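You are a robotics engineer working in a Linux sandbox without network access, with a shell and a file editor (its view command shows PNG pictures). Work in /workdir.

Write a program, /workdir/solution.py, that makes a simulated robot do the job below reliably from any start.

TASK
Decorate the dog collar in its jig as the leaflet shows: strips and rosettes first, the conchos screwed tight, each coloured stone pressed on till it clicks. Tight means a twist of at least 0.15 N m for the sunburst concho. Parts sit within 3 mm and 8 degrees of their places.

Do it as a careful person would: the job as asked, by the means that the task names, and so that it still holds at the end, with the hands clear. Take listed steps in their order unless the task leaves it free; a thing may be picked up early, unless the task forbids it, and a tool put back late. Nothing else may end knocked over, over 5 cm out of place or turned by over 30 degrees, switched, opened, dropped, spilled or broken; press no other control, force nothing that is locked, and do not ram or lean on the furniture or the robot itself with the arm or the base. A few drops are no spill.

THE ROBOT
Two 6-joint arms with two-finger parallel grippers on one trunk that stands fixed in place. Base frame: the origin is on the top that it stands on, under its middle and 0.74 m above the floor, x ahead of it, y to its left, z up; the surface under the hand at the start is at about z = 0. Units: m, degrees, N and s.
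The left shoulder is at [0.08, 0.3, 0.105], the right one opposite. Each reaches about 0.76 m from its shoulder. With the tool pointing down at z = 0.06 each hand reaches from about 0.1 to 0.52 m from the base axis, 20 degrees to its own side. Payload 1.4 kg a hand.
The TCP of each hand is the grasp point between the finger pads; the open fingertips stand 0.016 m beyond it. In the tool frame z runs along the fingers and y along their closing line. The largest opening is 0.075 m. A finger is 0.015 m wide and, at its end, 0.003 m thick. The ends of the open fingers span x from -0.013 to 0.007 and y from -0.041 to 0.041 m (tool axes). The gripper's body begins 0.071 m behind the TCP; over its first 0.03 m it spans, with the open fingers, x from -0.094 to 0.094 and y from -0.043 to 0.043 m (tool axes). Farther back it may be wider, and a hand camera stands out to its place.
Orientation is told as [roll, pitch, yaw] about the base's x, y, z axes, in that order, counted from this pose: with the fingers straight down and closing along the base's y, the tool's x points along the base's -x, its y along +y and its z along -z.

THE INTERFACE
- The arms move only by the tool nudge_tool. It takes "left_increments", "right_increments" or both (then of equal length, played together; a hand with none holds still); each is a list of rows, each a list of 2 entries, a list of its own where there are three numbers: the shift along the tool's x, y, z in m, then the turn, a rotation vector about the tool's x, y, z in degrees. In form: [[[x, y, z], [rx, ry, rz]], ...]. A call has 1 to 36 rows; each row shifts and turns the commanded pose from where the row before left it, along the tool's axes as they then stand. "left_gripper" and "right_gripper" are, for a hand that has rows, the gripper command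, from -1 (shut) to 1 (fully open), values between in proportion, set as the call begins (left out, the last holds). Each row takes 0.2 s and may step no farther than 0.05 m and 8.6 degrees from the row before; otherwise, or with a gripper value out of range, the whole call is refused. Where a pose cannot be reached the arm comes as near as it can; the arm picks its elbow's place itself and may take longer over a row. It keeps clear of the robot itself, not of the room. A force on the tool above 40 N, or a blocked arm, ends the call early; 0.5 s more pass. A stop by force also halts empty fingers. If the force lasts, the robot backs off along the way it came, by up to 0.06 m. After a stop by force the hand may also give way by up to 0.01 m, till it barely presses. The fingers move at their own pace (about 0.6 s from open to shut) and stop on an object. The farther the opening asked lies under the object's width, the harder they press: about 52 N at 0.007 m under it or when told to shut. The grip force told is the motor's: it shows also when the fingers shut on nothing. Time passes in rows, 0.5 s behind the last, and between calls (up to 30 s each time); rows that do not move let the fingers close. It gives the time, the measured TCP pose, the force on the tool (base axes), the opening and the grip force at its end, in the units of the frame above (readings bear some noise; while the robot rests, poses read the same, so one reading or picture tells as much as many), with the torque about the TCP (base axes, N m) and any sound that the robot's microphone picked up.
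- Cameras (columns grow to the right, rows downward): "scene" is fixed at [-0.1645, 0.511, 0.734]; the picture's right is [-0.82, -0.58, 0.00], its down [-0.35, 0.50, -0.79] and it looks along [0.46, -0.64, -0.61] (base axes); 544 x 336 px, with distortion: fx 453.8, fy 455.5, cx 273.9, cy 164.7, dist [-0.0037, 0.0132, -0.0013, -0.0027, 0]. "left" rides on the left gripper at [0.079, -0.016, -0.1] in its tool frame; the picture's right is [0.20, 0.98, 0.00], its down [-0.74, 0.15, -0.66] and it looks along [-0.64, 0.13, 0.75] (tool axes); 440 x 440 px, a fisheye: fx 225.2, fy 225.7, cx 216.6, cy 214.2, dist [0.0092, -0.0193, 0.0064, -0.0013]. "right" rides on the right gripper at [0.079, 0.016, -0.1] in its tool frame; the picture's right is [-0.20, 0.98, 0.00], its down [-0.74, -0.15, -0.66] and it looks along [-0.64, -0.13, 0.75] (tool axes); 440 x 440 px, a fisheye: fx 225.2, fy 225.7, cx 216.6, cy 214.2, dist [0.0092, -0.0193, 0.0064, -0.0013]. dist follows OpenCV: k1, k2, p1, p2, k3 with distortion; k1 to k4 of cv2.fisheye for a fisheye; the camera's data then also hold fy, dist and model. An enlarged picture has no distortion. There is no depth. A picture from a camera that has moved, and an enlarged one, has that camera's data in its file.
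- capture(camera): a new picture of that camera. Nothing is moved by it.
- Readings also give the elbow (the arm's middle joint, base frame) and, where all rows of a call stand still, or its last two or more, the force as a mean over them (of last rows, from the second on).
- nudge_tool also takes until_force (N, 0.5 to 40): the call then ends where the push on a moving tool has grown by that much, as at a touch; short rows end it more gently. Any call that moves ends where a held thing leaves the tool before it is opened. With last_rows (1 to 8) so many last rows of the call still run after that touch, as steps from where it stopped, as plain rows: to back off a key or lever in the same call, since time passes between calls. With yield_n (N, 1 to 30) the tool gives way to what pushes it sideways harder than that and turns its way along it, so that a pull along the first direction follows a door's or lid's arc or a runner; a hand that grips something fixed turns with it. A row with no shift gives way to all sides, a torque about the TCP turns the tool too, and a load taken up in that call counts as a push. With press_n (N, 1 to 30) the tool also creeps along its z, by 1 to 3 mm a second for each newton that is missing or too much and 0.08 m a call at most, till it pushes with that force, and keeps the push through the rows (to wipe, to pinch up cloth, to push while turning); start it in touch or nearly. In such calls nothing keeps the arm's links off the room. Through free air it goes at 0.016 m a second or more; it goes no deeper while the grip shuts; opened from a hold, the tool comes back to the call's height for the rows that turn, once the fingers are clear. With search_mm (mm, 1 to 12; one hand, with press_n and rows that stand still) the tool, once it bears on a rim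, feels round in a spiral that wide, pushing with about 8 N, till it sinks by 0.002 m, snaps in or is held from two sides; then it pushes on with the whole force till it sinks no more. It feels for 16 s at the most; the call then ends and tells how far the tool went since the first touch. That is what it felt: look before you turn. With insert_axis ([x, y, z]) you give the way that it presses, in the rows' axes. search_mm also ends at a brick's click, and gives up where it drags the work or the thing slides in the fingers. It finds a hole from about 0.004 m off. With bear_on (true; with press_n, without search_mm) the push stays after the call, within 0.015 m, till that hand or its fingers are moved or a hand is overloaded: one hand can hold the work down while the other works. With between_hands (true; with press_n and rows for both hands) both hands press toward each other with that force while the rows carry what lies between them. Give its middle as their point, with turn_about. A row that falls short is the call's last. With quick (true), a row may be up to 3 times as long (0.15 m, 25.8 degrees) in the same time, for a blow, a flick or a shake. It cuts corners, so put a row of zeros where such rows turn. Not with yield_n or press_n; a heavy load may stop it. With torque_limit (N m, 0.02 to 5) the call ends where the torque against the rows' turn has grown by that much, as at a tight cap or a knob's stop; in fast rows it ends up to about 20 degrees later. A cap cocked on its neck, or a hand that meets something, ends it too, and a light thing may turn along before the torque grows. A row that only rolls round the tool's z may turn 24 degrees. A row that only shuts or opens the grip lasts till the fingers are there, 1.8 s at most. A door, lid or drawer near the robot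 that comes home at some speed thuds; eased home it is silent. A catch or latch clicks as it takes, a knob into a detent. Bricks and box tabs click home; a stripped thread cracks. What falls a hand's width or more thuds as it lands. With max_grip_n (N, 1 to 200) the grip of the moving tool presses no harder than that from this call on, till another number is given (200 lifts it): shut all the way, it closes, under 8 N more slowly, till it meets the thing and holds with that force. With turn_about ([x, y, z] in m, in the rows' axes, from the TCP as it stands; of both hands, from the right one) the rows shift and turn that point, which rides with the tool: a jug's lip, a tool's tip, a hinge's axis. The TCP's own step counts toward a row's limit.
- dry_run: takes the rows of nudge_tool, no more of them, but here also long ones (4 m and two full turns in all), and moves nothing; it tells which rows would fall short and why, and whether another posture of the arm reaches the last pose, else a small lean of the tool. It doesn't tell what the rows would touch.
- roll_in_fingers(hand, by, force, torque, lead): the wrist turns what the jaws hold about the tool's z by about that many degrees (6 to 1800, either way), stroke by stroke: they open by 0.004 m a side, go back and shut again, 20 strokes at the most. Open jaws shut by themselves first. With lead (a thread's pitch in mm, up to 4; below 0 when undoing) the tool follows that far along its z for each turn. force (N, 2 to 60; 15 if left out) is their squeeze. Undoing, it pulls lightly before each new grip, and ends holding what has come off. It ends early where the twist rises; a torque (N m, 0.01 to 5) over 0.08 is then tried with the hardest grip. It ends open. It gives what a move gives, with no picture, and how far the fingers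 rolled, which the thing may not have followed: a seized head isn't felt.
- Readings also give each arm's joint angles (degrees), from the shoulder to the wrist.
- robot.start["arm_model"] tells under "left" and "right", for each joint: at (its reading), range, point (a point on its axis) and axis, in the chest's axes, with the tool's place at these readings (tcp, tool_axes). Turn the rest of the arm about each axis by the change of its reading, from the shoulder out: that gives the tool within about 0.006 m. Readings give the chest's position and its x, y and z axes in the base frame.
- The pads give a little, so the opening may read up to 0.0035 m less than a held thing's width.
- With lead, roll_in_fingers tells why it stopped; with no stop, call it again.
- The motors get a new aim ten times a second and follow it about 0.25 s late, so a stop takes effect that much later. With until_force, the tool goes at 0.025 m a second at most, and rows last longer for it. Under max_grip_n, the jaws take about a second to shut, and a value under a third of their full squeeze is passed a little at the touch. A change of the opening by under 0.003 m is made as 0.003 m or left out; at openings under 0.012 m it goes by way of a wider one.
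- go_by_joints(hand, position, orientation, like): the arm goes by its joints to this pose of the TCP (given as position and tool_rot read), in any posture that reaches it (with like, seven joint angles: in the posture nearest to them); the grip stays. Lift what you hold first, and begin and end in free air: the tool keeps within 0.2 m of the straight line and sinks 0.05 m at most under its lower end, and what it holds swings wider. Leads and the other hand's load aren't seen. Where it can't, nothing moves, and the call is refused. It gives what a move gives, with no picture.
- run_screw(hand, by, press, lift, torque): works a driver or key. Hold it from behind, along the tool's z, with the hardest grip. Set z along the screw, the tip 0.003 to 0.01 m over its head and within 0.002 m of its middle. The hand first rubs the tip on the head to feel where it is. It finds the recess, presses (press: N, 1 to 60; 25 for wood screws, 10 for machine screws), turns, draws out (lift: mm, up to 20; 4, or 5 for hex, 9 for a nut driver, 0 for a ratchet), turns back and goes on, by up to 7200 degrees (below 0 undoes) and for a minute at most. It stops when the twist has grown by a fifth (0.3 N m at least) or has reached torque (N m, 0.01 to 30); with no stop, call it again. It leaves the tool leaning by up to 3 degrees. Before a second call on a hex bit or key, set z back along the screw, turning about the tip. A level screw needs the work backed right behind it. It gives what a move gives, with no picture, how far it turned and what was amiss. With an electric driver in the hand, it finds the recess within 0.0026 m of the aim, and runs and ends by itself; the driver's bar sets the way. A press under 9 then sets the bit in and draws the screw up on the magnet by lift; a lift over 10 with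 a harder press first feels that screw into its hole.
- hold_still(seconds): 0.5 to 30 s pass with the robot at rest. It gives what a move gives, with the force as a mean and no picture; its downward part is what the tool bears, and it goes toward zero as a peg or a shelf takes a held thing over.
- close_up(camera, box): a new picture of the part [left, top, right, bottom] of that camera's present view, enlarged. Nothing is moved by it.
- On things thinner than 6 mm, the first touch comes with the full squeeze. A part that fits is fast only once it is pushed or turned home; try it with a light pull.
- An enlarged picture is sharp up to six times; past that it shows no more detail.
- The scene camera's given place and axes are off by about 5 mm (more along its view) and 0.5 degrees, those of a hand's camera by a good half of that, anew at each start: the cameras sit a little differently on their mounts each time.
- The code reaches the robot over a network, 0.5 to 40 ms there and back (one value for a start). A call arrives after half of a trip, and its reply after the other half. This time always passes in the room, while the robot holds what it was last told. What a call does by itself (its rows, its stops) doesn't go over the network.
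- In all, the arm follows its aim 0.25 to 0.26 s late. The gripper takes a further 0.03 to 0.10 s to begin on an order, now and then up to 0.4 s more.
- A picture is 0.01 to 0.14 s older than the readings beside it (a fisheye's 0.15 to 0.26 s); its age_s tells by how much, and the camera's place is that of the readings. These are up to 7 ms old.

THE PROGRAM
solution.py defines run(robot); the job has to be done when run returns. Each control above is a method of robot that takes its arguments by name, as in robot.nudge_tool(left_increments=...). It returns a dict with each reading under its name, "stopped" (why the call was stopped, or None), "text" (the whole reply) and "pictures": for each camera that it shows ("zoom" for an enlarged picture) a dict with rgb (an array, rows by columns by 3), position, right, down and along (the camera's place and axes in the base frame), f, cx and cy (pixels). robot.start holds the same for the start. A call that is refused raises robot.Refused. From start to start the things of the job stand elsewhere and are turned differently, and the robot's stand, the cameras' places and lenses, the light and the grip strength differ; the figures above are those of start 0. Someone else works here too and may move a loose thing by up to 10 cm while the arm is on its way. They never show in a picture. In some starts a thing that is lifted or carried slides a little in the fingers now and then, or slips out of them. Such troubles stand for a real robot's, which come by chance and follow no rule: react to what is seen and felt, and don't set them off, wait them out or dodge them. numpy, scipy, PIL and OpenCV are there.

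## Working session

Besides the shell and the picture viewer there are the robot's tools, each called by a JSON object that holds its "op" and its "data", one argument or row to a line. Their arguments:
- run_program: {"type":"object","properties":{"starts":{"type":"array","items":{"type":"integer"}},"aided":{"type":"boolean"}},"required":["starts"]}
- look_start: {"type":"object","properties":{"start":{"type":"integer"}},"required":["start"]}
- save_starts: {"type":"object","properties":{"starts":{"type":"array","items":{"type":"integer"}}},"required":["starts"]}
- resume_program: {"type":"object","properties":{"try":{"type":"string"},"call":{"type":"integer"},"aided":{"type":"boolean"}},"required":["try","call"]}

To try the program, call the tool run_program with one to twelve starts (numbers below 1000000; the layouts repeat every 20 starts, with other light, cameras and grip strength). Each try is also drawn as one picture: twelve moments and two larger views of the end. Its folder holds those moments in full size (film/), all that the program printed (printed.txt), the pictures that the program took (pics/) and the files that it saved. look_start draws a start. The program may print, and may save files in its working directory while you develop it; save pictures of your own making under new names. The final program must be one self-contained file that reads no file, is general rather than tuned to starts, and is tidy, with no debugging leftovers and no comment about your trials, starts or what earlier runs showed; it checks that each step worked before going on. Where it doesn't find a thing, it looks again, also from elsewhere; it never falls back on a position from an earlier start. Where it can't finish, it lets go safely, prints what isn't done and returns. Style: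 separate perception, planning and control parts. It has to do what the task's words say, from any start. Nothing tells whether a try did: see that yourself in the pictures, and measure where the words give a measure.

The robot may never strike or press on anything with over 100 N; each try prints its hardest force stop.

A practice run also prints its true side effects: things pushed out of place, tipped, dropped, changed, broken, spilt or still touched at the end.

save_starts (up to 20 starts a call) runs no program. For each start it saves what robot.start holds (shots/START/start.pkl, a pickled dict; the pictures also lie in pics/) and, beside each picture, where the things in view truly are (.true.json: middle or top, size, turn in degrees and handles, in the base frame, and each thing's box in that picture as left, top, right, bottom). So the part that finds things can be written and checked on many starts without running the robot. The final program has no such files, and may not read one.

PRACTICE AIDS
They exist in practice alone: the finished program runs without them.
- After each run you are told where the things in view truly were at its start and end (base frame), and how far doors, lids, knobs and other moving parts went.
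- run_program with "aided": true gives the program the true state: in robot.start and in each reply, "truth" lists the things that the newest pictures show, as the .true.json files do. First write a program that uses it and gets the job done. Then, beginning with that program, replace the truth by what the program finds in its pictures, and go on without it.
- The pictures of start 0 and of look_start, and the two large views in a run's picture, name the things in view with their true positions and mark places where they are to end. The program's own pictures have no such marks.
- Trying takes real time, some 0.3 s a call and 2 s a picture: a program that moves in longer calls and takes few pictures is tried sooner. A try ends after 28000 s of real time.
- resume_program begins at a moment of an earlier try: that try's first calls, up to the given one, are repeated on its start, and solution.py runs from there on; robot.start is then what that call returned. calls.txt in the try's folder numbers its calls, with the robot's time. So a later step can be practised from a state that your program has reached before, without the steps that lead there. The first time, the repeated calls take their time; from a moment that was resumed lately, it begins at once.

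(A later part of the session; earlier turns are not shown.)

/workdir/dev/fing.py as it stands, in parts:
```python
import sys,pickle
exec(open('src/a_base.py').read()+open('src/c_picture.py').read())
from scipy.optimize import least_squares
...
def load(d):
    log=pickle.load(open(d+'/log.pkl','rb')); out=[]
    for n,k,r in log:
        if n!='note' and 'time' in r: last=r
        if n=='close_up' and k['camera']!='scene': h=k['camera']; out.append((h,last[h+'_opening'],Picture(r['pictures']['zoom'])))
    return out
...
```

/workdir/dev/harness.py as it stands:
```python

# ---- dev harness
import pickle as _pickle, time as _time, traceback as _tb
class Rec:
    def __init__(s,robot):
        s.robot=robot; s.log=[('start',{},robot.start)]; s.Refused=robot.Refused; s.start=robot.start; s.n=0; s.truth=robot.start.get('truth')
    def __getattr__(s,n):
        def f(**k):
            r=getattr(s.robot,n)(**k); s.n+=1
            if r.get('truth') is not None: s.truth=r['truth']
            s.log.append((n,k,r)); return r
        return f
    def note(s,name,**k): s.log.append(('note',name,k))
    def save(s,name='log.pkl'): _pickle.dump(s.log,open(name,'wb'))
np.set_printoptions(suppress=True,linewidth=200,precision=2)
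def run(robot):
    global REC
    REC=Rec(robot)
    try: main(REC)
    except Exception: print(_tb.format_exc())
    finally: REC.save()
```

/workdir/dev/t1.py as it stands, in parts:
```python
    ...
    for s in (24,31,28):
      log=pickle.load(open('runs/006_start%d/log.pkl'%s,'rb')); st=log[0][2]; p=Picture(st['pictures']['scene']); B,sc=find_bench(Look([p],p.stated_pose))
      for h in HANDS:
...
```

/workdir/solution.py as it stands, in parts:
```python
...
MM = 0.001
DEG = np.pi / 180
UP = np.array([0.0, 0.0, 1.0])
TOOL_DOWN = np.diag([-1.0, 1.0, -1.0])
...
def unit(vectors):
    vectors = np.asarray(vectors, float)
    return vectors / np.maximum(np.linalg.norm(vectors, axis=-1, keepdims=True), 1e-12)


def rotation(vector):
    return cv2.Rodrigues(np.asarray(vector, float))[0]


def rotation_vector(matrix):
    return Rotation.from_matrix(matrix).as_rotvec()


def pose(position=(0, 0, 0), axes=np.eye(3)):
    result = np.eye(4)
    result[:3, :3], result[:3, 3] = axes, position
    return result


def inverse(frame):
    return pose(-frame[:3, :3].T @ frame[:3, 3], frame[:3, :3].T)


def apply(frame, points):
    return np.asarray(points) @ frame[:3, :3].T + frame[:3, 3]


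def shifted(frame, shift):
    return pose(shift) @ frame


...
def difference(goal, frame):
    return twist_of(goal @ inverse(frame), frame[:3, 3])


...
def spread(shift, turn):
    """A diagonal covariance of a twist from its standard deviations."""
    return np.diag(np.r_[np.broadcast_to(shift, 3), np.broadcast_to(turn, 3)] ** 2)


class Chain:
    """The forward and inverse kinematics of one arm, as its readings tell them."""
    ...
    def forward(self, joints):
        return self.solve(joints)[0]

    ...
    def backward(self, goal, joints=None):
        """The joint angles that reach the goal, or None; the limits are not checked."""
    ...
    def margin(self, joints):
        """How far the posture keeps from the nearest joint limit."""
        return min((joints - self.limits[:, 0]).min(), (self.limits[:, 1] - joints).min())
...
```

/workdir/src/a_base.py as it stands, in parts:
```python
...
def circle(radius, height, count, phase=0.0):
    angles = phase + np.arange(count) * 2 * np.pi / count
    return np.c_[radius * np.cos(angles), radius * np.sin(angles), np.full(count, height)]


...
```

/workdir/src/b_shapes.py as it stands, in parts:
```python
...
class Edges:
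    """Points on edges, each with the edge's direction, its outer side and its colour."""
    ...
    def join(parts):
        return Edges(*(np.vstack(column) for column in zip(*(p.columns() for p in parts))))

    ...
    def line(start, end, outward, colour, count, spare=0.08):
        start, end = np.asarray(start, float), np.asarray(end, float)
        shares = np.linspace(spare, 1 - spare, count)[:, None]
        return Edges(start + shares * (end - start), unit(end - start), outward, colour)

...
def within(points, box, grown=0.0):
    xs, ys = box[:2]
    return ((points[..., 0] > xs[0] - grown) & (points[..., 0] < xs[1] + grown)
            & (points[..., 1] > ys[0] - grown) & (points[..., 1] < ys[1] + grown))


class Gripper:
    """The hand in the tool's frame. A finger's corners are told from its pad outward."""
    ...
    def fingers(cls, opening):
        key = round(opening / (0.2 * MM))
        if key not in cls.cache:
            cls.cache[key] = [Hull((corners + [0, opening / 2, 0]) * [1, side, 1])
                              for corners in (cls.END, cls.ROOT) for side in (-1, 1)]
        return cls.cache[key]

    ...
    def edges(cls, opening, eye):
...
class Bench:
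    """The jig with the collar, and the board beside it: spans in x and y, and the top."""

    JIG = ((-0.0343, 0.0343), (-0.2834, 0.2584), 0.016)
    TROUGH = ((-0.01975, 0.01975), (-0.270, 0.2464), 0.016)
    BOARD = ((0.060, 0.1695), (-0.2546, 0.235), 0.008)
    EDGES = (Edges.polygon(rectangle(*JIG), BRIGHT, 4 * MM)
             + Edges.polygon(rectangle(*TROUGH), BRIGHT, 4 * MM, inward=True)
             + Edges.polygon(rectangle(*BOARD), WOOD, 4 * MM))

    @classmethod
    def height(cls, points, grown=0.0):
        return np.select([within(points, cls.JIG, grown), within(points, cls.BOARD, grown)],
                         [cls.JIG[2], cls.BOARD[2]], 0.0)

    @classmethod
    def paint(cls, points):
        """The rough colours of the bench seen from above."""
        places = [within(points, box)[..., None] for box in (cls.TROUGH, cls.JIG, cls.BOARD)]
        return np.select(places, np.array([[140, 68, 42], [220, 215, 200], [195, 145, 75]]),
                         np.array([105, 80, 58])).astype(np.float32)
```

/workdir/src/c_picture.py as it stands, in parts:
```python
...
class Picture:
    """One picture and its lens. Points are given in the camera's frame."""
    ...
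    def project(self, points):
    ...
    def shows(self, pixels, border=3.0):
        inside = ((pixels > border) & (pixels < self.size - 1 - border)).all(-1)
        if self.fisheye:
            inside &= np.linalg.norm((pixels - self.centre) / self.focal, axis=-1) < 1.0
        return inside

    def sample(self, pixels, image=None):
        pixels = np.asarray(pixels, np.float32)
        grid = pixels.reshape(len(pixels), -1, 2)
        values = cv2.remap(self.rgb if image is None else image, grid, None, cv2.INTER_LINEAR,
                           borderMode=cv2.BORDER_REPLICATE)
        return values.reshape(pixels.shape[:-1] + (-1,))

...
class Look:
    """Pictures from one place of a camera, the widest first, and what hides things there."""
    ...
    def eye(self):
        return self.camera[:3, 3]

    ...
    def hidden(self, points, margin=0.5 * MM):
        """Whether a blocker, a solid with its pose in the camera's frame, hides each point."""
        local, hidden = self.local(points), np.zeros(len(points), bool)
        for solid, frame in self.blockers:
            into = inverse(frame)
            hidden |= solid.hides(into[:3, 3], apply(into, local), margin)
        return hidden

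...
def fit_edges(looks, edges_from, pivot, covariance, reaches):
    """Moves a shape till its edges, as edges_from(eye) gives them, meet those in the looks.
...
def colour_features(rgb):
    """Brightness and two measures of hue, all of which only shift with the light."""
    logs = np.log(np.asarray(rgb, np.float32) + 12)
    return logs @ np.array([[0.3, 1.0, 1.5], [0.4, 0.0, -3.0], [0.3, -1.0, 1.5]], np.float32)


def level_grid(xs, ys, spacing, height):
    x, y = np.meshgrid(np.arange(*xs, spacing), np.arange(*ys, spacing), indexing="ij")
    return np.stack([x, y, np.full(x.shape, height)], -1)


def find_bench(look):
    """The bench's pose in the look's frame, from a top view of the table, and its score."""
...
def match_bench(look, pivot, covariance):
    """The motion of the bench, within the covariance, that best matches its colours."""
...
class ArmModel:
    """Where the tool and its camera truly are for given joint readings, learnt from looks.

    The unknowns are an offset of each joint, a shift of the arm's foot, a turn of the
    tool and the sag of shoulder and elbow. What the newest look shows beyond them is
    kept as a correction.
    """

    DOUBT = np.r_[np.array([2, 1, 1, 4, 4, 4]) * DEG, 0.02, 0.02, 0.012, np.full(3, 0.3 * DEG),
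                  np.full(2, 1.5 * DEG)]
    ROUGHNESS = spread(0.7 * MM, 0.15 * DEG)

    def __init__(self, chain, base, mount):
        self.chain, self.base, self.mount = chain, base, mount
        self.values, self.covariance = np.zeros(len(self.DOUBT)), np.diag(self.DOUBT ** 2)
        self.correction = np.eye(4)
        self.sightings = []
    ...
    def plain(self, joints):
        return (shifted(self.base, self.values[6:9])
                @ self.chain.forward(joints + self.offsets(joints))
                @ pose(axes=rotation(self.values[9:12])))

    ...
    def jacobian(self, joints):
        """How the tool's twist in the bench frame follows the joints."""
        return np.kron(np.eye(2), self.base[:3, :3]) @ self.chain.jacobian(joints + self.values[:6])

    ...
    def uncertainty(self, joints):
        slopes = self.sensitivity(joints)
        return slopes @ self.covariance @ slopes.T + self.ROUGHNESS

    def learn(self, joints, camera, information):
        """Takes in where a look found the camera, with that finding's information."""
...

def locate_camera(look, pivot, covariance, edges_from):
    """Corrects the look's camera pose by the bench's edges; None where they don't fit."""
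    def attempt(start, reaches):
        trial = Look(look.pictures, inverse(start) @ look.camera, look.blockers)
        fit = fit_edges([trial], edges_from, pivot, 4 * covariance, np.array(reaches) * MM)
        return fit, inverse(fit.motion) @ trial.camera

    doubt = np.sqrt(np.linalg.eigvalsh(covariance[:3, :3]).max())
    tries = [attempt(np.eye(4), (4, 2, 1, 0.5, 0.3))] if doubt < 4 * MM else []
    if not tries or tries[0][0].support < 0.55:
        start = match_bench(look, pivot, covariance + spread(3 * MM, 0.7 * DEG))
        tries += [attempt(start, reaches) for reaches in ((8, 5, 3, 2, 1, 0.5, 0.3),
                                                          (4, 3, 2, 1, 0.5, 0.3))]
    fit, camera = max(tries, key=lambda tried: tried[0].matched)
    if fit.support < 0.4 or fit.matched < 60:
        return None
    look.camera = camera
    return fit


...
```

```bash
cd /workdir; python3 - <<'E'
import re
s=open('src/b_shapes.py').read()
s=s.replace('''    EDGES = (Edges.polygon''','''    PEGS = {(0.085, -0.215): (170, 30, 35), (0.085, 0.075): (30, 140, 140),
            (0.085, 0.195): (30, 140, 140)}
    EDGES = (Edges.polygon''')
s=s.replace('''        """The rough colours of the bench seen from above."""
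        places = [within(points, box)[..., None] for box in (cls.TROUGH, cls.JIG, cls.BOARD)]
        return np.select(places, np.array([[140, 68, 42], [220, 215, 200], [195, 145, 75]]),
                         np.array([105, 80, 58])).astype(np.float32)
''','''        """The rough colours of the bench seen from above, with the rosettes on their pegs."""
        places = [np.linalg.norm(points[..., :2] - peg, axis=-1) < 0.017 for peg in cls.PEGS]
        places += [within(points, box) for box in (cls.TROUGH, cls.JIG, cls.BOARD)]
        colours = [*cls.PEGS.values(), (140, 68, 42), (220, 215, 200), (195, 145, 75)]
        return np.select([place[..., None] for place in places], np.array(colours),
                         np.array([105, 80, 58])).astype(np.float32)
''')
open('src/b_shapes.py','w').write(s)
s=open('src/c_picture.py').read()
i=s.index('def locate_camera')
s=s[:i]+'''def slide_bench(look, doubt):
    """The shift of the bench along its length that best matches its colours."""
    picture = look.pictures[0]
    points = level_grid((-0.032, 0.168), (-0.42, 0.4), 4 * MM, 0.0).reshape(-1, 3)
    points[:, 2] = Bench.height(points * [1, 0, 0])
    pixels = picture.project(look.local(points))
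    shown = picture.shows(pixels) & ~look.hidden(points, 4 * MM)
    if shown.sum() < 200:
        return np.eye(4)
    points, seen = points[shown], colour_features(picture.sample(pixels[shown]))
    seen = unit((seen - seen.mean(0)).ravel())

    def score(shift):
        model = colour_features(Bench.paint(points - [0, shift, 0]))
        return seen @ unit((model - model.mean(0)).ravel()) - 0.001 * (shift / doubt) ** 2

    return pose([0, max(np.arange(-4 * doubt, 4 * doubt, 2 * MM), key=score), 0])


def locate_camera(look, pivot, covariance, edges_from):
    """Corrects the look's camera pose by the bench's edges; None where they don't fit."""
    def attempt(camera, reaches):
        trial = Look(look.pictures, camera, look.blockers)
        fit = fit_edges([trial], edges_from, pivot, 4 * covariance, np.array(reaches) * MM)
        trial.camera = inverse(fit.motion) @ camera
        return fit, trial

    doubt = np.sqrt(np.linalg.eigvalsh(covariance[:3, :3]).max())
    tries = [attempt(look.camera, (4, 2, 1, 0.5, 0.3))] if doubt < 3 * MM else []
    if not tries or tries[0][0].support < 0.6:
        wider = covariance + spread(3 * MM, 0.7 * DEG)
        for start in (np.eye(4), match_bench(look, pivot, wider)):
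            _, trial = attempt(inverse(start) @ look.camera, (10, 7, 4, 2, 1))
            slide = slide_bench(trial, max(doubt, 4 * MM))
            tries.append(attempt(inverse(slide) @ trial.camera, (4, 2, 1, 0.5, 0.3)))
    fit, trial = max(tries, key=lambda tried: tried[0].matched)
    if fit.support < (0.45 if doubt < 3 * MM else 0.65) or fit.matched < 60:
        return None
    look.camera = trial.camera
    return fit


def fit_mount(pictures, opening, mount):
    """The camera's true pose on the hand, from pictures of the fingers; None if they fail."""
    tips = Gripper.TIP * UP
    fit = fit_edges([Look(pictures, mount)], lambda eye: Gripper.edges(opening, eye), tips,
                    spread(3 * MM, 0.3 * DEG), np.array([7, 6, 4, 2.5, 1.5, 0.8, 0.4, 0.3]) * MM)
    return inverse(fit.motion) @ mount if fit.support > 0.65 else None
'''
s=s.replace("4]) * DEG, 0.02, 0.02, 0.012,","4]) * DEG, 0.02, 0.03, 0.012,")
open('src/c_picture.py','w').write(s)
E
cat > src/f_hand.py <<'E'


# ======================================================================================
# Control
# ======================================================================================

class Trouble(Exception):
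    """A step didn't go as planned."""


class Hand:
    """One arm with its gripper and camera. Tool poses are true ones, in the bench frame."""

    # The angle by which friction holds each joint off its aim, and each joint's stiffness.
    SLACK = np.array([0.3, 0.8, 0.5, 0.62, 0.58, 0.42]) * DEG
    STIFFNESS = np.array([80.0, 80.0, 80.0, 10.0, 10.0, 10.0])
    MOST_ROWS = 36

    def __init__(self, robot, name, bench):
        self.robot, self.name = robot, name
        self.chain = Chain(robot.start, name)
        self.read(robot.start)
        self.aim = self.joints
        self.bias = np.zeros(6)
        self.heard = ""
        self.lens = Picture(robot.start["pictures"][name])
        mount = inverse(self.chain.forward(self.joints)) @ self.lens.stated_pose
        self.model = ArmModel(self.chain, inverse(bench), mount)

    # ---- readings

    def read(self, reply):
        told = Rotation.from_euler("xyz", reply[self.name + "_tool_rot"], degrees=True)
        rounded = np.array(reply[self.name + "_joint angles"])[Chain.JOINTS] * DEG
        exact = self.chain.backward(
            pose(reply[self.name + "_position"], told.as_matrix() @ TOOL_DOWN), rounded)
        self.joints = rounded if exact is None else exact
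        self.opening = reply[self.name + "_opening"]
        self.reply = reply

    @property
    def tool(self):
        return self.model.tool(self.joints)

    def joints_for(self, tool, near=None):
        joints = self.model.joints_for(tool, self.joints if near is None else near)
        if joints is None or self.chain.margin(joints) < 0:
            raise Trouble(f"the {self.name} hand can't reach a pose")
        return joints

    # ---- moves

    def jump(self, tool):
        """Goes to the pose by the robot's own path, which also tells what the arm aims at."""
        self.aim = self.model.joints_for(tool)
        goal = self.chain.forward(self.aim)
        turn = Rotation.from_matrix(goal[:3, :3] @ TOOL_DOWN).as_euler("xyz", degrees=True)
        self.read(self.robot.go_by_joints(hand=self.name, position=goal[:3, 3].tolist(),
                                          orientation=turn.tolist()))

    def play(self, postures, **options):
        """Aims the joints at these postures in turn, 0.2 s each; tells why it was stopped."""
        for first in range(0, len(postures), self.MOST_ROWS):
            rows, last = [], self.chain.forward(self.aim)
            for self.aim in postures[first:first + self.MOST_ROWS]:
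                frame = self.chain.forward(self.aim)
                step, last = inverse(last) @ frame, frame
                rows.append([step[:3, 3].tolist(), (rotation_vector(step[:3, :3]) / DEG).tolist()])
            self.read(self.robot.nudge_tool(**{self.name + "_increments": rows}, **options))
            if self.reply["stopped"]:
                self.aim = self.joints
                return self.reply["stopped"]
        return None

    def ramp(self, start, end, stride=0.03, turn=6 * DEG):
        """Postures from one to another, with the tool's place on a straight line."""
        first, last = self.chain.forward(start), self.chain.forward(end)
        shift = last[:3, 3] - first[:3, 3]
        count = int(max(np.linalg.norm(shift) / stride, np.abs(end - start).max() / turn,
                        np.linalg.norm(difference(last, first)[3:]) / turn)) + 1
        postures = []
        for share in np.arange(1, count + 1) / count:
            between = start + share * (end - start)
            frame = self.chain.forward(between)
            frame[:3, 3] = first[:3, 3] + share * shift
            straight = self.chain.backward(frame, between)
            fits = straight is not None and self.chain.margin(straight) > 0
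            postures.append(straight if fits else between)
        return postures

    def travel(self, *tools, stride=0.03, **options):
        postures = [self.aim]
        for tool in tools:
            goal = self.model.joints_for(tool)
            postures += self.ramp(postures[-1], goal, stride)
        return self.play(postures[1:] + [postures[-1]], **options)

    def quiver(self, joints):
        """A swing of all joints across their slack that leaves the tool's place nearly still."""
        signs = np.array([[1 - 2 * (code >> i & 1) for i in range(6)] for code in range(32)])
        swings = signs * self.SLACK
        shifts = swings @ self.model.jacobian(joints)[:3].T
        return swings[np.linalg.norm(shifts * [1, 1, 2], axis=1).argmin()]

    def shake_in(self, joints, strength=1.7, swings=14):
        """Postures that quiver ever less about these joints, so that friction lets them centre."""
        quiver = self.quiver(joints)
        sizes = np.linspace(strength, 0.6, swings) * (-1) ** np.arange(swings)
        return [joints + size * quiver for size in sizes for _ in range(2)] + [joints] * 2

    def settle(self, tool, tolerance=0.5 * MM, tries=4):
        """Brings the tool to a nearby pose in free air, as exactly as the joints allow."""
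        goal = self.joints_for(tool)
        for _ in range(tries):
            self.play(self.ramp(self.aim, goal + self.bias, 0.01) + self.shake_in(goal + self.bias))
            self.bias = np.clip(self.bias + 0.6 * (goal - self.joints), -0.6 * DEG, 0.6 * DEG)
            if np.linalg.norm(difference(tool, self.tool)[:3]) < tolerance:
                break

    def set_opening(self, opening, **options):
        command = float(np.clip(2 * opening / Gripper.FULL_OPENING - 1, -1, 1))
        return self.play([self.aim] * 5, **{self.name + "_gripper": command}, **options)

    # ---- pictures

    def blockers(self):
        frame = inverse(self.model.mount)
        return [(solid, frame) for solid in Gripper.fingers(self.opening) + [Gripper.BODY]]

    def zoom(self, camera, point, radius):
        """An enlarged picture of a ball about the point, for the camera at that pose."""
        local = apply(inverse(camera), point)
        size = float(self.lens.size.min())
        half = np.clip(self.lens.focal[0] * radius / np.linalg.norm(local), size / 12, size / 4)
        middle = np.clip(self.lens.project(local), half, size - half)
        box = np.r_[middle - half, middle + half].tolist()
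        return Picture(self.robot.close_up(camera=self.name, box=box)["pictures"]["zoom"])

    def look(self, zooms=(), edges_from=lambda eye: Bench.EDGES, blockers=()):
        """Takes pictures, wide and enlarged, and finds in them where the camera is."""
        tool = self.tool
        camera = tool @ self.model.mount
        pictures = [Picture(self.robot.capture(camera=self.name)["pictures"][self.name])]
        pictures += [self.zoom(camera, point, radius) for point, radius in zooms]
        look = Look(pictures, camera, self.blockers() + list(blockers))
        look.fit = locate_camera(look, tool[:3, 3], self.model.uncertainty(self.joints), edges_from)
        if look.fit:
            self.model.learn(self.joints, look.camera, look.fit.information)
        return look

    def calibrate_mount(self):
        mount = self.model.mount
        pictures = [self.zoom(mount, np.array([0, side * self.opening / 2, 3 * MM]), 0.026)
                    for side in (-1, 1)]
        found = fit_mount(pictures, self.opening, mount)
        if found is not None:
            self.model.mount = found
        return found is not None
E
cat > dev/e2.py <<'E'
ORG=[(.19,-.10),(.24,.05),(.24,-.05),(.19,-.15),(.24,-.05),(.19,-.20),(.24,.05),(.19,0),(.19,-.10),(.24,-.15),(.19,-.10),(.19,0),(.24,0),(.19,0),(.24,-.05),(.24,.05),(.24,-.15),(.24,.05),(.24,0),(.24,-.15)]
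def down(p,yaw=0,pitch=0): return pose(p,rotation(UP*yaw*DEG)@rotation([0,-pitch*DEG,0])@TOOL_DOWN)
def main(r):
    ros=sorted([t['centre'] for t in r.start['truth'] if 'rosette' in t['name']],key=lambda c:c[1])
    org=np.array([ros[0][0]-0.085,ros[0][1]+0.215,0])
    p=Picture(r.start['pictures']['scene']); B,sc=find_bench(Look([p],p.stated_pose)); print('scene',(B[:3,3]-org)/MM,sc)
    things=[(t['name'],np.array(t['centre'])-org,t) for t in r.start['truth'] if t['name'] in('stone stud','sunburst concho','leather rosette','leather overlay strip')]
    for name,sg in (('right',-1),('left',1)):
        h=Hand(r,name,B); home=h.tool
        def look(tag,zooms=(),**k):
            P=h.model.plain(h.joints); l=h.look(zooms)
            print(name[0],tag,'FAIL' if not l.fit else (difference(h.tool,P)/[MM,MM,MM,DEG,DEG,DEG],round(l.fit.support,2)))
            r.note('look',tag=tag,h=name,q=h.joints,look=dict(pictures=[x.__dict__ for x in l.pictures],camera=l.camera),mount=h.model.mount,opening=h.opening,ok=bool(l.fit),**k)
        def ok(T):
            q=h.model.joints_for(T); return q is not None and h.chain.margin(q)>3*DEG and -0.5<q[1]<1.3
        h.jump(shifted(home,[-0.03,0,0.04]))
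        h.travel(down([0.07,sg*0.22,0.16],0,5)); look('survey')
        h.travel(down([0.08,sg*0.13,0.10],0,0)); look('fingers'); m0=h.model.mount
        print('mount',h.calibrate_mount(),difference(h.model.mount,m0)/[MM,MM,MM,DEG,DEG,DEG]); look('fingers')
        for y,yaw in ((0.16,0),(0.128,70),(0.096,-70),(0.054,0),(0.054,-90*sg),(0.0,-45*sg)):
            T=down([0,sg*y,0.06],yaw)
            if not ok(T): continue
            h.travel(T); pt=np.array([0,sg*y,0.02]); look('pin',[(pt,0.022),(pt,0.06)],target=pt)
        h.travel(shifted(h.tool,[0,0,0.04]))
        for n,c,t in things:
            if c[1]*sg<0: continue
            az=np.degrees(np.arctan2(*(c+org-[0.06,0.3*sg,0])[1::-1]))
            for yaw,pitch in ((az+40,0),(az,10),(az,20)):
                T=down(c+[-0.01,0,0.05],yaw,pitch)
                if ok(T) and ok(shifted(T,[0,0,0.03])) and (c[0]<0.15 or pitch>15): break
            else: continue
            h.travel(shifted(h.tool,[0,0,0.01]),shifted(T,[0,0,0.03]),T); look(n,[(c,0.062 if 'strip' in n else 0.024)],target=c,truth=t)
        h.travel(shifted(h.tool,[0,0,0.05]),down([0.07,sg*0.2,0.15],0,5),home)
        print(h.model.values/np.r_[[DEG]*6,[MM]*3,[DEG]*5])
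E
cat > build.sh <<'E'
#!/bin/bash
cd /workdir; cat src/[a-z]_*.py "$@" > solution.py; python3 -c "import solution"
E
chmod +x build.sh; ./build.sh dev/e2.py dev/harness.py;  python3 dev/t1.py scene; echo; python3 dev/t1.py hand 2>&1 | cut -c1-150
```

```text
0 [ 8. -4.] 0 0.68 0.6 | 1 [ 2. -6.] 0 0.73 0.6 | 2 [ 6. -6.] 0 0.77 0.5 | 3 [-8. -6.] 0 0.67 0.4 | 4 [ 14. -10.] 0 0.78 0.4 | 5 [ 4. -8.] 0 0.62 0.5 | 6 [-2. -6.] 0 0.42 0.5 | 7 [8. 0.] 0 0.72 0.6 | 8 [4. 4.] 0 0.75 0.6 | 9 [ -2. -10.] 0 0.73 0.6 | 10 [20. -8.] 0 0.72 0.6 | 11 [-4. 16.] 0 0.72 0.6 | 12 [-2.  4.] 0 0.76 0.6 | 13 [0. 8.] 0 0.76 0.4 | 14 [-2. -2.] 0 0.75 0.4 | 15 [ 6. 10.] 0 0.61 0.5 | 16 [  2. -22.] 0 0.71 0.4 | 17 [ 2. -2.] 0 0.51 0.5 | 18 [14.  0.] 0 0.73 0.6 | 19 [10.  2.] 0 0.73 0.6 | 
24 right 26 first [  1.85   5.77  -0.36   1.91  -2.37  -1.15   0.96 274.  ] [ 7.41  2.22  1.68  0.54 -0.43  0.33] 
   rms [2.29 1.85 1.4  0.27 0.31 0.26] support 0.9112271540469974 0.9652710785259502 [ 0.63 -0.27  1.63 -4.59  0.2   3.58 -0.51 -3.71  6.7  -0.43 -0.1
24 left 26 first [  6.59 -12.26  -0.69  -2.43  -3.61  -0.43   0.99 444.  ] [-2.21 -6.39 -4.62  0.14  0.39  0.11] 
   rms [1.33 1.56 1.17 0.21 0.24 0.21] support 0.8744186046511628 0.9496255538329903 [-0.05  0.49 -0.01 -4.66  0.88 -1.05 -9.32 -3.83  3.55  0.   -0.4
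31 right 26 first [ -0.41   5.55   0.16  -0.1   -2.75  -1.93   0.99 293.  ] [ 3.09 10.01  1.21  0.74 -0.43  0.28] 
   rms [1.59 1.64 1.57 0.29 0.22 0.17] support 0.8785249457700651 0.9892284496506132 [ 1.24 -0.74  1.73 -3.14  2.64  4.43 -1.79  4.67  3.69 -0.68 -0.0
31 left 26 first [  5.49   6.4    1.39   0.71   0.15  -2.97   0.99 443.  ] [-2.54 -1.2  -2.6  -0.17 -0.12  0.17] 
   rms [1.15 0.81 0.82 0.2  0.16 0.25] support 0.9052287581699346 0.9754851147835388 [ 0.23 -0.16  0.59  0.1   0.34 -2.28  6.15  1.34  2.61 -0.12 -0.2
28 right 26 first [ -6.48  -1.66  -0.54   2.11  -0.5    1.11   1.   280.  ] [  5.15 -11.48  -1.91  -0.62  -0.54   0.05] 
   rms [1.46 1.6  1.26 0.3  0.37 0.31] support 0.9268817204301075 0.9676484154779192 [-0.28  0.    0.97 -2.48 -1.19 -0.79 -9.19 -8.32  4.44 -0.12 -0.2
28 left 26 first [ -0.93  -1.94  -1.99   1.46  -0.6   -3.23   0.96 301.  ] [ 2.77 -0.3  -1.09  0.26 -0.08  0.03] 
   rms [0.92 1.53 1.04 0.24 0.16 0.25] support 0.8977272727272727 0.9484700757182865 [  0.06  -0.14   1.18  -0.16   1.48  -4.49  -1.28 -11.9    1.1   
```

{"op": "run_program", "data": {
  "starts": [24,26,33],
  "aided": true
}}

```text
start 24: the program ran to its end; ended at 1 s after 1 calls; force stops 0; side effects: none; picture: runs/010_start24/film.png
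truly, at the start (base frame, m): leather overlay strip middle [0.397, 0.115, 0.018], turned -90.0 degrees; leather overlay strip middle [0.354, -0.151, 0.01], turned -97.0 degrees; leather rosette middle [0.325, 0.025, 0.018], turned -90.0 degrees; leather rosette middle [0.325, -0.265, 0.018], turned -90.0 degrees; leather rosette middle [0.325, 0.145, 0.018], turned -90.0 degrees; sunburst concho middle [0.275, 0.232, 0.005], turned 3.0 degrees; sunburst concho middle [0.455, -0.256, 0.005], turned -155.0 degrees; sunburst concho middle [0.451, -0.32, 0.005], turned -149.0 degrees; stone stud middle [0.36, -0.055, 0.014], turned 130.0 degrees; stone stud middle [0.444, 0.07, 0.006], turned 74.0 degrees; stone stud middle [0.451, 0.032, 0.006], turned -84.0 degrees; stone stud middle [0.434, -0.136, 0.006], turned -174.0 degrees; stone stud middle [0.343, 0.239, 0.006], turned -106.0 degrees; stone stud middle [0.152, -0.105, 0.006], turned -76.0 degrees; knurled pommel nut middle [0.365, 0.355, 0.011], turned 90.0 degrees; leather handle ring middle [0.29, 0.375, 0.007], turned -90.0 degrees
truly, at the end (base frame, m): leather overlay strip middle [0.397, 0.115, 0.018], turned -90.0 degrees; leather overlay strip middle [0.354, -0.151, 0.01], turned -97.0 degrees; leather rosette middle [0.325, 0.025, 0.018], turned -90.0 degrees; leather rosette middle [0.325, -0.265, 0.018], turned -90.0 degrees; leather rosette middle [0.325, 0.145, 0.018], turned -90.0 degrees; sunburst concho middle [0.275, 0.232, 0.005], turned 3.0 degrees; sunburst concho middle [0.455, -0.256, 0.005], turned -155.0 degrees; sunburst concho middle [0.451, -0.32, 0.005], turned -149.0 degrees; stone stud middle [0.36, -0.055, 0.014], turned 130.0 degrees; stone stud middle [0.444, 0.07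, 0.006], turned 74.0 degrees; stone stud middle [0.451, 0.032, 0.006], turned -84.0 degrees; stone stud middle [0.434, -0.136, 0.006], turned -174.0 degrees; stone stud middle [0.343, 0.239, 0.006], turned -106.0 degrees; stone stud middle [0.152, -0.105, 0.006], turned -76.0 degrees; knurled pommel nut middle [0.365, 0.355, 0.011], turned 90.0 degrees; leather handle ring middle [0.29, 0.375, 0.007], turned -90.0 degrees
scene [10. -2.  0.] 0.7490754127502441
Traceback (most recent call last):
  File "solution.py", line 901, in run
    try: main(REC)
         ~~~~^^^^^
  File "solution.py", line 864, in main
    h.jump(shifted(home,[-0.03,0,0.04]))
    ~~~~~~^^^^^^^^^^^^^^^^^^^^^^^^^^^^^^
  File "solution.py", line 748, in jump
    self.read(self.robot.go_by_joints(hand=self.name, position=goal[:3, 3].tolist(),
              ~~~~~~~~~~~~~~~~~~~~~~~^^^^^^^^^^^^^^^^^^^^^^^^^^^^^^^^^^^^^^^^^^^^^^^
  File "solution.py", line 891, in f
    r=getattr(s.robot,n)(**k); s.n+=1
Refused: it found no way there; nothing moved

start 26: the program ran to its end; ended at 96 s after 106 calls; force stops 0; side effects: none; picture: runs/010_start26/film.png
truly, at the start (base frame, m): leather overlay strip middle [0.375, 0.209, 0.018], turned -86.0 degrees; leather overlay strip middle [0.357, -0.07, 0.01], turned -99.0 degrees; leather rosette middle [0.325, 0.125, 0.018], turned -90.0 degrees; leather rosette middle [0.325, -0.165, 0.018], turned -90.0 degrees; leather rosette middle [0.325, 0.245, 0.018], turned -90.0 degrees; sunburst concho middle [0.431, 0.223, 0.005], turned -69.0 degrees; sunburst concho middle [0.292, -0.091, 0.01], turned 27.0 degrees; sunburst concho middle [0.359, -0.235, 0.005], turned -131.0 degrees; stone stud middle [0.433, -0.09, 0.006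], turned 35.0 degrees; stone stud middle [0.395, 0.038, 0.014], turned -136.0 degrees; stone stud middle [0.284, 0.079, 0.006], turned -84.0 degrees; stone stud middle [0.408, -0.281, 0.006], turned -11.0 degrees; stone stud middle [0.376, 0.096, 0.014], turned -102.0 degrees; stone stud middle [0.452, -0.026, 0.006], turned 7.0 degrees; knurled pommel nut middle [0.365, 0.455, 0.011], turned 90.0 degrees; leather handle ring middle [0.29, 0.475, 0.007], turned -90.0 degrees
truly, at the end (base frame, m): leather overlay strip middle [0.375, 0.209, 0.018], turned -86.0 degrees; leather overlay strip middle [0.357, -0.07, 0.01], turned -99.0 degrees; leather rosette middle [0.325, 0.125, 0.018], turned -90.0 degrees; leather rosette middle [0.325, -0.165, 0.018], turned -90.0 degrees; leather rosette middle [0.325, 0.245, 0.018], turned -90.0 degrees; sunburst concho middle [0.431, 0.223, 0.005], turned -69.0 degrees; sunburst concho middle [0.292, -0.091, 0.01], turned 27.0 degrees; sunburst concho middle [0.359, -0.235, 0.005], turned -131.0 degrees; stone stud middle [0.433, -0.09, 0.006], turned 35.0 degrees; stone stud middle [0.395, 0.038, 0.014], turned -136.0 degrees; stone stud middle [0.284, 0.079, 0.006], turned -84.0 degrees; stone stud middle [0.408, -0.281, 0.006], turned -11.0 degrees; stone stud middle [0.376, 0.096, 0.014], turned -102.0 degrees; stone stud middle [0.452, -0.026, 0.006], turned 7.0 degrees; knurled pommel nut middle [0.365, 0.455, 0.011], turned 90.0 degrees; leather handle ring middle [0.29, 0.475, 0.007], turned -90.0 degrees
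scene [6. 2. 0.] 0.7706529498100281
r survey (array([11.45, -2.33, -0.91,  0.43,  1.87, -0.76]), 0.98)
r fingers (array([ 1.59, -1.48, -0.48, -0.44, -0.12, -0.04]), 0.98)
mount True [-5.89 -1.25  2.29 -0.09 -0.27  0.05]
r fingers (array([-6.24,  0.54,  1.59, -0.26,  0.15,  0.02]), 0.99)
r pin (array([-0.09, -0.28,  0.56, -0.05,  0.61, -0.03]), 0.78)
r pin (array([-0.01, -1.75, -0.82, -0.65,  0.21, -0.13]), 0.93)
r pin (array([-0.55,  0.61, -1.98, -0.16,  0.15,  0.24]), 0.85)
r pin (array([ 0.99,  0.88, -1.96, -0.4 , -0.09, -0.1 ]), 0.89)
r pin (array([-1.52, -0.19,  0.09, -0.25,  0.16,  0.29]), 0.85)
r leather overlay strip (array([-1.06,  0.6 ,  0.19,  0.1 , -0.42,  0.21]), 0.97)
r leather rosette (array([-0.86,  0.68,  0.28,  0.08, -0.42,  0.29]), 0.94)
r sunburst concho (array([ 0.28, -1.29, -0.23, -0.08, -0.16, -0.05]), 0.92)
r sunburst concho (array([-0.49,  0.17,  1.37,  0.22, -0.45,  0.19]), 0.95)
r stone stud (array([-0.85, -2.23,  3.23,  0.08, -0.45, -0.06]), 0.99)
r stone stud (array([-0.01, -1.06,  0.84, -0.12, -0.24,  0.15]), 0.94)
r stone stud FAIL
r stone stud (array([ 0.12, -0.44,  1.36,  0.06, -0.21,  0.02]), 0.95)
[-0.47 -0.05  0.55  1.5  -0.89  0.34 13.5   0.93  1.44 -0.11  0.23 -0.12  1.77 -1.03]
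l survey (array([ 2.7 ,  2.86, -2.78, -1.6 ,  0.14, -0.57]), 1.0)
l fingers (array([ 1.81,  1.54,  0.35,  0.22, -0.11,  0.02]), 0.99)
mount True [ 2.22  1.03  3.52  0.45 -0.06 -0.12]
l fingers (array([ 2.15,  0.1 ,  3.34,  0.51, -0.04, -0.13]), 0.99)
l pin (array([-0.34, -1.54,  2.22,  0.34,  0.64,  0.09]), 0.71)
l pin (array([ 0.9 ,  1.29, -0.6 , -0.18, -0.42, -0.02]), 0.88)
l pin (array([ 0.63,  0.97,  0.13,  0.14,  0.02, -0.09]), 0.74)
l pin (array([-0.84, -0.75, -0.23,  0.01,  0.06, -0.45]), 0.8)
l pin (array([ 1.46, -0.86, -1.53,  0.42, -0.08,  0.41]), 0.84)
l pin (array([ 0.11, -0.73, -1.46,  0.59,  0.01, -0.03]), 0.7)
l leather overlay strip (array([-0.1 , -1.24,  0.87, -0.  , -0.18, -0.26]), 0.94)
l leather rosette (array([ 0.1 ,  1.73, -0.2 ,  0.08, -0.38,  0.02]), 0.99)
l leather rosette (array([-0.51, -0.42,  0.3 , -0.11, -0.36, -0.19]), 0.95)
l sunburst concho (array([-1.6 ,  1.27,  0.68, -0.11, -0.25,  0.03]), 0.98)
l stone stud (array([ 0.29,  1.52, -0.94,  0.22, -0.21,  0.06]), 0.93)
l stone stud (array([-1.21,  0.14,  0.14, -0.02, -0.08, -0.27]), 0.99)
[-0.5  -0.26  0.35  0.4  -0.75 -1.11  8.16  1.54  1.18  0.22 -0.01  0.02  0.87 -0.47]

start 33: the program ran to its end; ended at 103 s after 106 calls; force stops 0; side effects: none; picture: runs/010_start33/film.png
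truly, at the start (base frame, m): leather overlay strip middle [0.339, 0.157, 0.018], turned -93.0 degrees; leather overlay strip middle [0.339, -0.187, 0.018], turned -84.0 degrees; leather rosette middle [0.275, 0.075, 0.018], turned -90.0 degrees; leather rosette middle [0.275, -0.215, 0.018], turned -90.0 degrees; leather rosette middle [0.275, 0.195, 0.018], turned -90.0 degrees; sunburst concho middle [0.326, 0.304, 0.005], turned -75.0 degrees; sunburst concho middle [0.398, -0.156, 0.005], turned -14.0 degrees; sunburst concho middle [0.247, -0.044, 0.012], turned -47.0 degrees; stone stud middle [0.391, 0.166, 0.006], turned 57.0 degrees; stone stud middle [0.268, 0.289, 0.006], turned 144.0 degrees; stone stud middle [0.409, 0.042, 0.006], turned -10.0 degrees; stone stud middle [0.238, 0.143, 0.006], turned 21.0 degrees; stone stud middle [0.4, -0.27, 0.006], turned 126.0 degrees; stone stud middle [0.303, -0.092, 0.014], turned -70.0 degrees; knurled pommel nut middle [0.315, 0.405, 0.011], turned 90.0 degrees; steel butt ring middle [0.32, 0.48, 0.005], turned -90.0 degrees
truly, at the end (base frame, m): leather overlay strip middle [0.339, 0.157, 0.018], turned -93.0 degrees; leather overlay strip middle [0.339, -0.187, 0.018], turned -84.0 degrees; leather rosette middle [0.275, 0.075, 0.018], turned -90.0 degrees; leather rosette middle [0.275, -0.215, 0.018], turned -90.0 degrees; leather rosette middle [0.275, 0.195, 0.018], turned -90.0 degrees; sunburst concho middle [0.326, 0.304, 0.005], turned -75.0 degrees; sunburst concho middle [0.398, -0.156, 0.005], turned -14.0 degrees; sunburst concho middle [0.247, -0.044, 0.012], turned -47.0 degrees; stone stud middle [0.391, 0.166, 0.006], turned 57.0 degrees; stone stud middle [0.268, 0.289, 0.006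], turned 144.0 degrees; stone stud middle [0.409, 0.042, 0.006], turned -10.0 degrees; stone stud middle [0.238, 0.143, 0.006], turned 21.0 degrees; stone stud middle [0.4, -0.27, 0.006], turned 126.0 degrees; stone stud middle [0.303, -0.092, 0.014], turned -70.0 degrees; knurled pommel nut middle [0.315, 0.405, 0.011], turned 90.0 degrees; steel butt ring middle [0.32, 0.48, 0.005], turned -90.0 degrees
scene [0. 0. 0.] 0.742062509059906
r survey (array([ 2.52, -4.36, -0.26, -1.91, -0.99, -0.59]), 0.94)
r fingers (array([ 0.11, -1.31, -0.88, -0.41, -0.19, -0.08]), 0.94)
mount True [-1.79 -3.03  2.44  0.08 -0.04  0.05]
r fingers (array([-1.73,  2.66,  1.78, -0.04, -0.06,  0.02]), 0.94)
r pin (array([-0.17, -0.38,  0.62,  0.01,  0.46, -0.01]), 0.78)
r pin (array([-0.61, -1.54, -0.1 , -0.34,  0.41, -0.21]), 0.81)
r pin (array([-1.03,  1.12, -0.97, -0.15, -0.02,  0.37]), 0.81)
r pin (array([ 0.65,  1.33, -1.1 , -0.3 , -0.56, -0.27]), 0.92)
r pin (array([ 0.73,  1.21, -4.38, -0.92, -0.83, -0.2 ]), 0.73)
r leather overlay strip (array([-0.78,  1.01,  1.36,  0.16, -0.68,  0.31]), 0.93)
r leather rosette (array([ 0.07,  0.27,  0.26,  0.13, -0.4 ,  0.07]), 0.88)
r sunburst concho (array([-0.6 , -0.31,  0.49, -0.07, -0.18,  0.2 ]), 0.85)
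r sunburst concho (array([-0.6 , -0.46, -0.03, -0.11, -0.3 , -0.  ]), 0.9)
r stone stud FAIL
r stone stud (array([-0.36, -0.52,  0.23,  0.1 , -0.28, -0.13]), 0.97)
[ 0.61 -0.09  0.28 -0.31  2.37  1.05 -0.44  2.04  2.08  0.1   0.12 -0.02  2.15 -0.39]
l survey (array([-1.2 ,  1.21,  0.24, -0.37, -1.87,  0.53]), 0.94)
l fingers (array([ 0.22,  1.58,  0.03,  0.66, -0.3 ,  0.06]), 0.94)
mount True [ 0.94  2.53  0.74 -0.08 -0.2   0.16]
l fingers (array([ 0.56, -1.79,  0.1 ,  0.15,  0.  ,  0.19]), 0.94)
l pin (array([0.24, 0.01, 1.02, 0.12, 0.05, 0.09]), 0.74)
l pin (array([-0.51, -0.29, -0.02, -0.41, -0.22,  0.  ]), 0.81)
l pin (array([ 0.3 ,  0.37, -2.3 ,  0.21, -0.26, -0.07]), 0.74)
l pin (array([-1.15, -0.76, -1.27,  0.28, -0.02, -0.43]), 0.81)
l pin (array([ 0.8 , -0.87, -1.6 ,  0.51, -0.23,  0.11]), 0.88)
l pin (array([-0.18, -0.36, -0.86,  0.47, -0.11, -0.19]), 0.71)
l leather overlay strip (array([-0.71, -0.22,  2.08, -0.22, -0.19, -0.06]), 0.84)
l leather rosette (array([ 0.55,  0.93,  1.04, -0.08, -0.35,  0.13]), 0.92)
l leather rosette (array([-0.83, -0.72,  1.37, -0.33, -0.15, -0.11]), 0.94)
l sunburst concho FAIL
l stone stud (array([-0.86,  1.99,  2.51, -0.21, -0.16, -0.03]), 0.83)
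l stone stud (array([ 0.71, -0.94,  2.4 , -0.29, -0.21, -0.3 ]), 0.8)
l stone stud (array([-0.82, -1.32,  3.78, -0.25, -0.15, -0.19]), 0.85)
l stone stud (array([ 0.19,  1.  , -0.05, -0.17, -0.21, -0.01]), 0.88)
[ 0.23 -0.33  0.43 -1.65  0.72  0.82 -5.25  0.67  1.82  0.1   0.06 -0.03  2.22 -0.82]
```

```bash
cd /workdir; cat > dev/common.py <<'E'
import sys,pickle,time,glob
exec(''.join(open(f).read() for f in sorted(glob.glob('/workdir/src/[a-z]_*.py'))))
from scipy.optimize import least_squares
np.set_printoptions(suppress=True,linewidth=200,precision=2)
U=np.array([MM]*3+[DEG]*3)
def mkpic(d):
    p=Picture.__new__(Picture); p.__dict__.update(d); p.rgb=np.asarray(p.rgb,np.float32); return p
def mklook(k):
    return Look([mkpic(d) for d in k['look']['pictures']],k['look']['camera'],[(s,inverse(k['mount'])) for s in Gripper.fingers(k['opening'])+[Gripper.BODY]])
def notes(pattern,name='look'):
    out=[]
    for d in sorted(glob.glob('/workdir/runs/'+pattern)):
        try: log=pickle.load(open(d+'/log.pkl','rb'))
        except FileNotFoundError: continue
        for n,k,r in log:
            if n=='note' and k==name: r['dir']=d.split('/')[-1]; out.append(r)
    return out
def show(look,i,edges=None,crop=None,size=None,gamma=0.8,label=None):
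    p=look.pictures[i]; im=(255*(np.clip(p.rgb[:,:,::-1],0,255)/255)**gamma).astype(np.uint8); o=np.zeros(2)
    if crop is not None:
        c=p.project(look.local(crop[0])); r=crop[1]*p.focal[0]/np.linalg.norm(crop[0]-look.eye); o=np.round(c-r); n=int(2*r)
        im=cv2.warpAffine(im,np.array([[1,0,-o[0]],[0,1,-o[1]]]),(n,n))
    s=(size or im.shape[1])/im.shape[1]; im=cv2.resize(im,None,fx=s,fy=s,interpolation=cv2.INTER_CUBIC if s>1 else cv2.INTER_AREA)
    if size: im=cv2.resize(im,(size,size))
    if edges is not None:
        e=edges[~look.hidden(edges.points)]
        for u in p.project(look.local(e.points)):
            u=(u-o+.5)*s-.5
            if abs(u).max()<3000: cv2.circle(im,tuple(np.round(u*8).astype(int)),6,(0,255,0),-1,cv2.LINE_AA,3)
    if label: cv2.putText(im,label,(2,12),0,0.4,(0,255,255),1)
    return im
def sheet(ims,cols,name='/workdir/pics/m1.png'):
    ims=list(ims); ims+=[np.zeros_like(ims[0])]*(-len(ims)%cols)
    cv2.imwrite(name,np.vstack([np.hstack(ims[i:i+cols]) for i in range(0,len(ims),cols)]))
E
cat > dev/t2.py <<'E'
exec(open('dev/common.py').read())
N=[k for k in notes('010_*') if k['tag']=='pin']
ims=[]
for k in (N[0],N[4],N[7]):
    l=mklook(k); ims+=[show(l,1,Bench.EDGES),show(l,2,Bench.EDGES)]
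sheet(ims[::2]+ims[1::2],3)
E
python3 dev/t2.py
```

```text
(no output)
```

View /workdir/pics/m1.png

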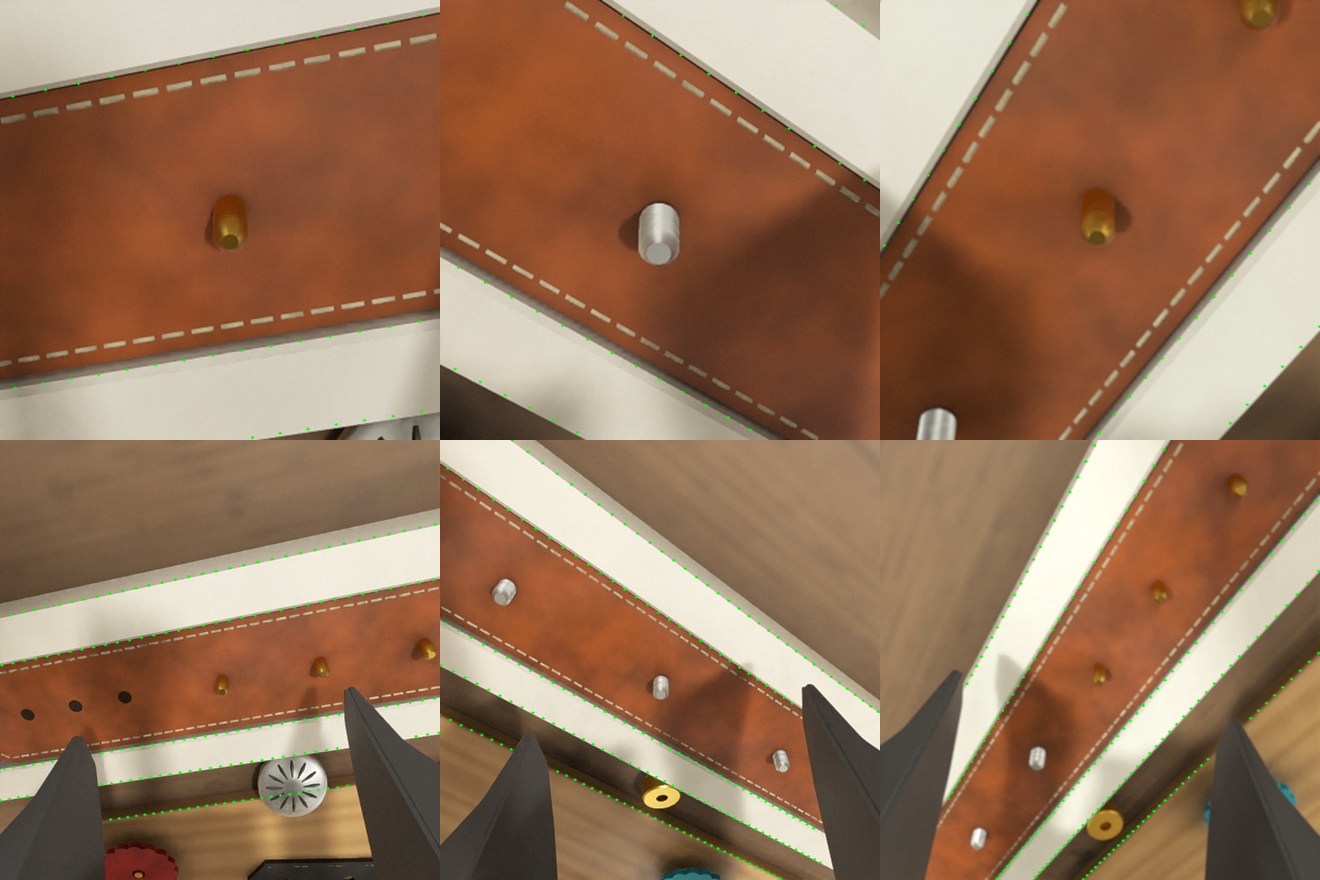

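```bash
cd /workdir; cat > dev/t2.py <<'E'
exec(open('dev/common.py').read())
N=[k for k in notes('010_*') if 'truth' in k]
ims=[]
for k in N:
    l=mklook(k); t=k['tag']
    ims.append(show(l,1,None,(k['target'],0.058 if 'strip' in t else 0.022 if 'ros' in t else 0.017 if 'con' in t else 0.013),250,1.0))
sheet([ims[i] for i in np.argsort([k['tag'] for k in N],kind='stable')],7)
E
python3 dev/t2.py
```

```text
(no output)
```

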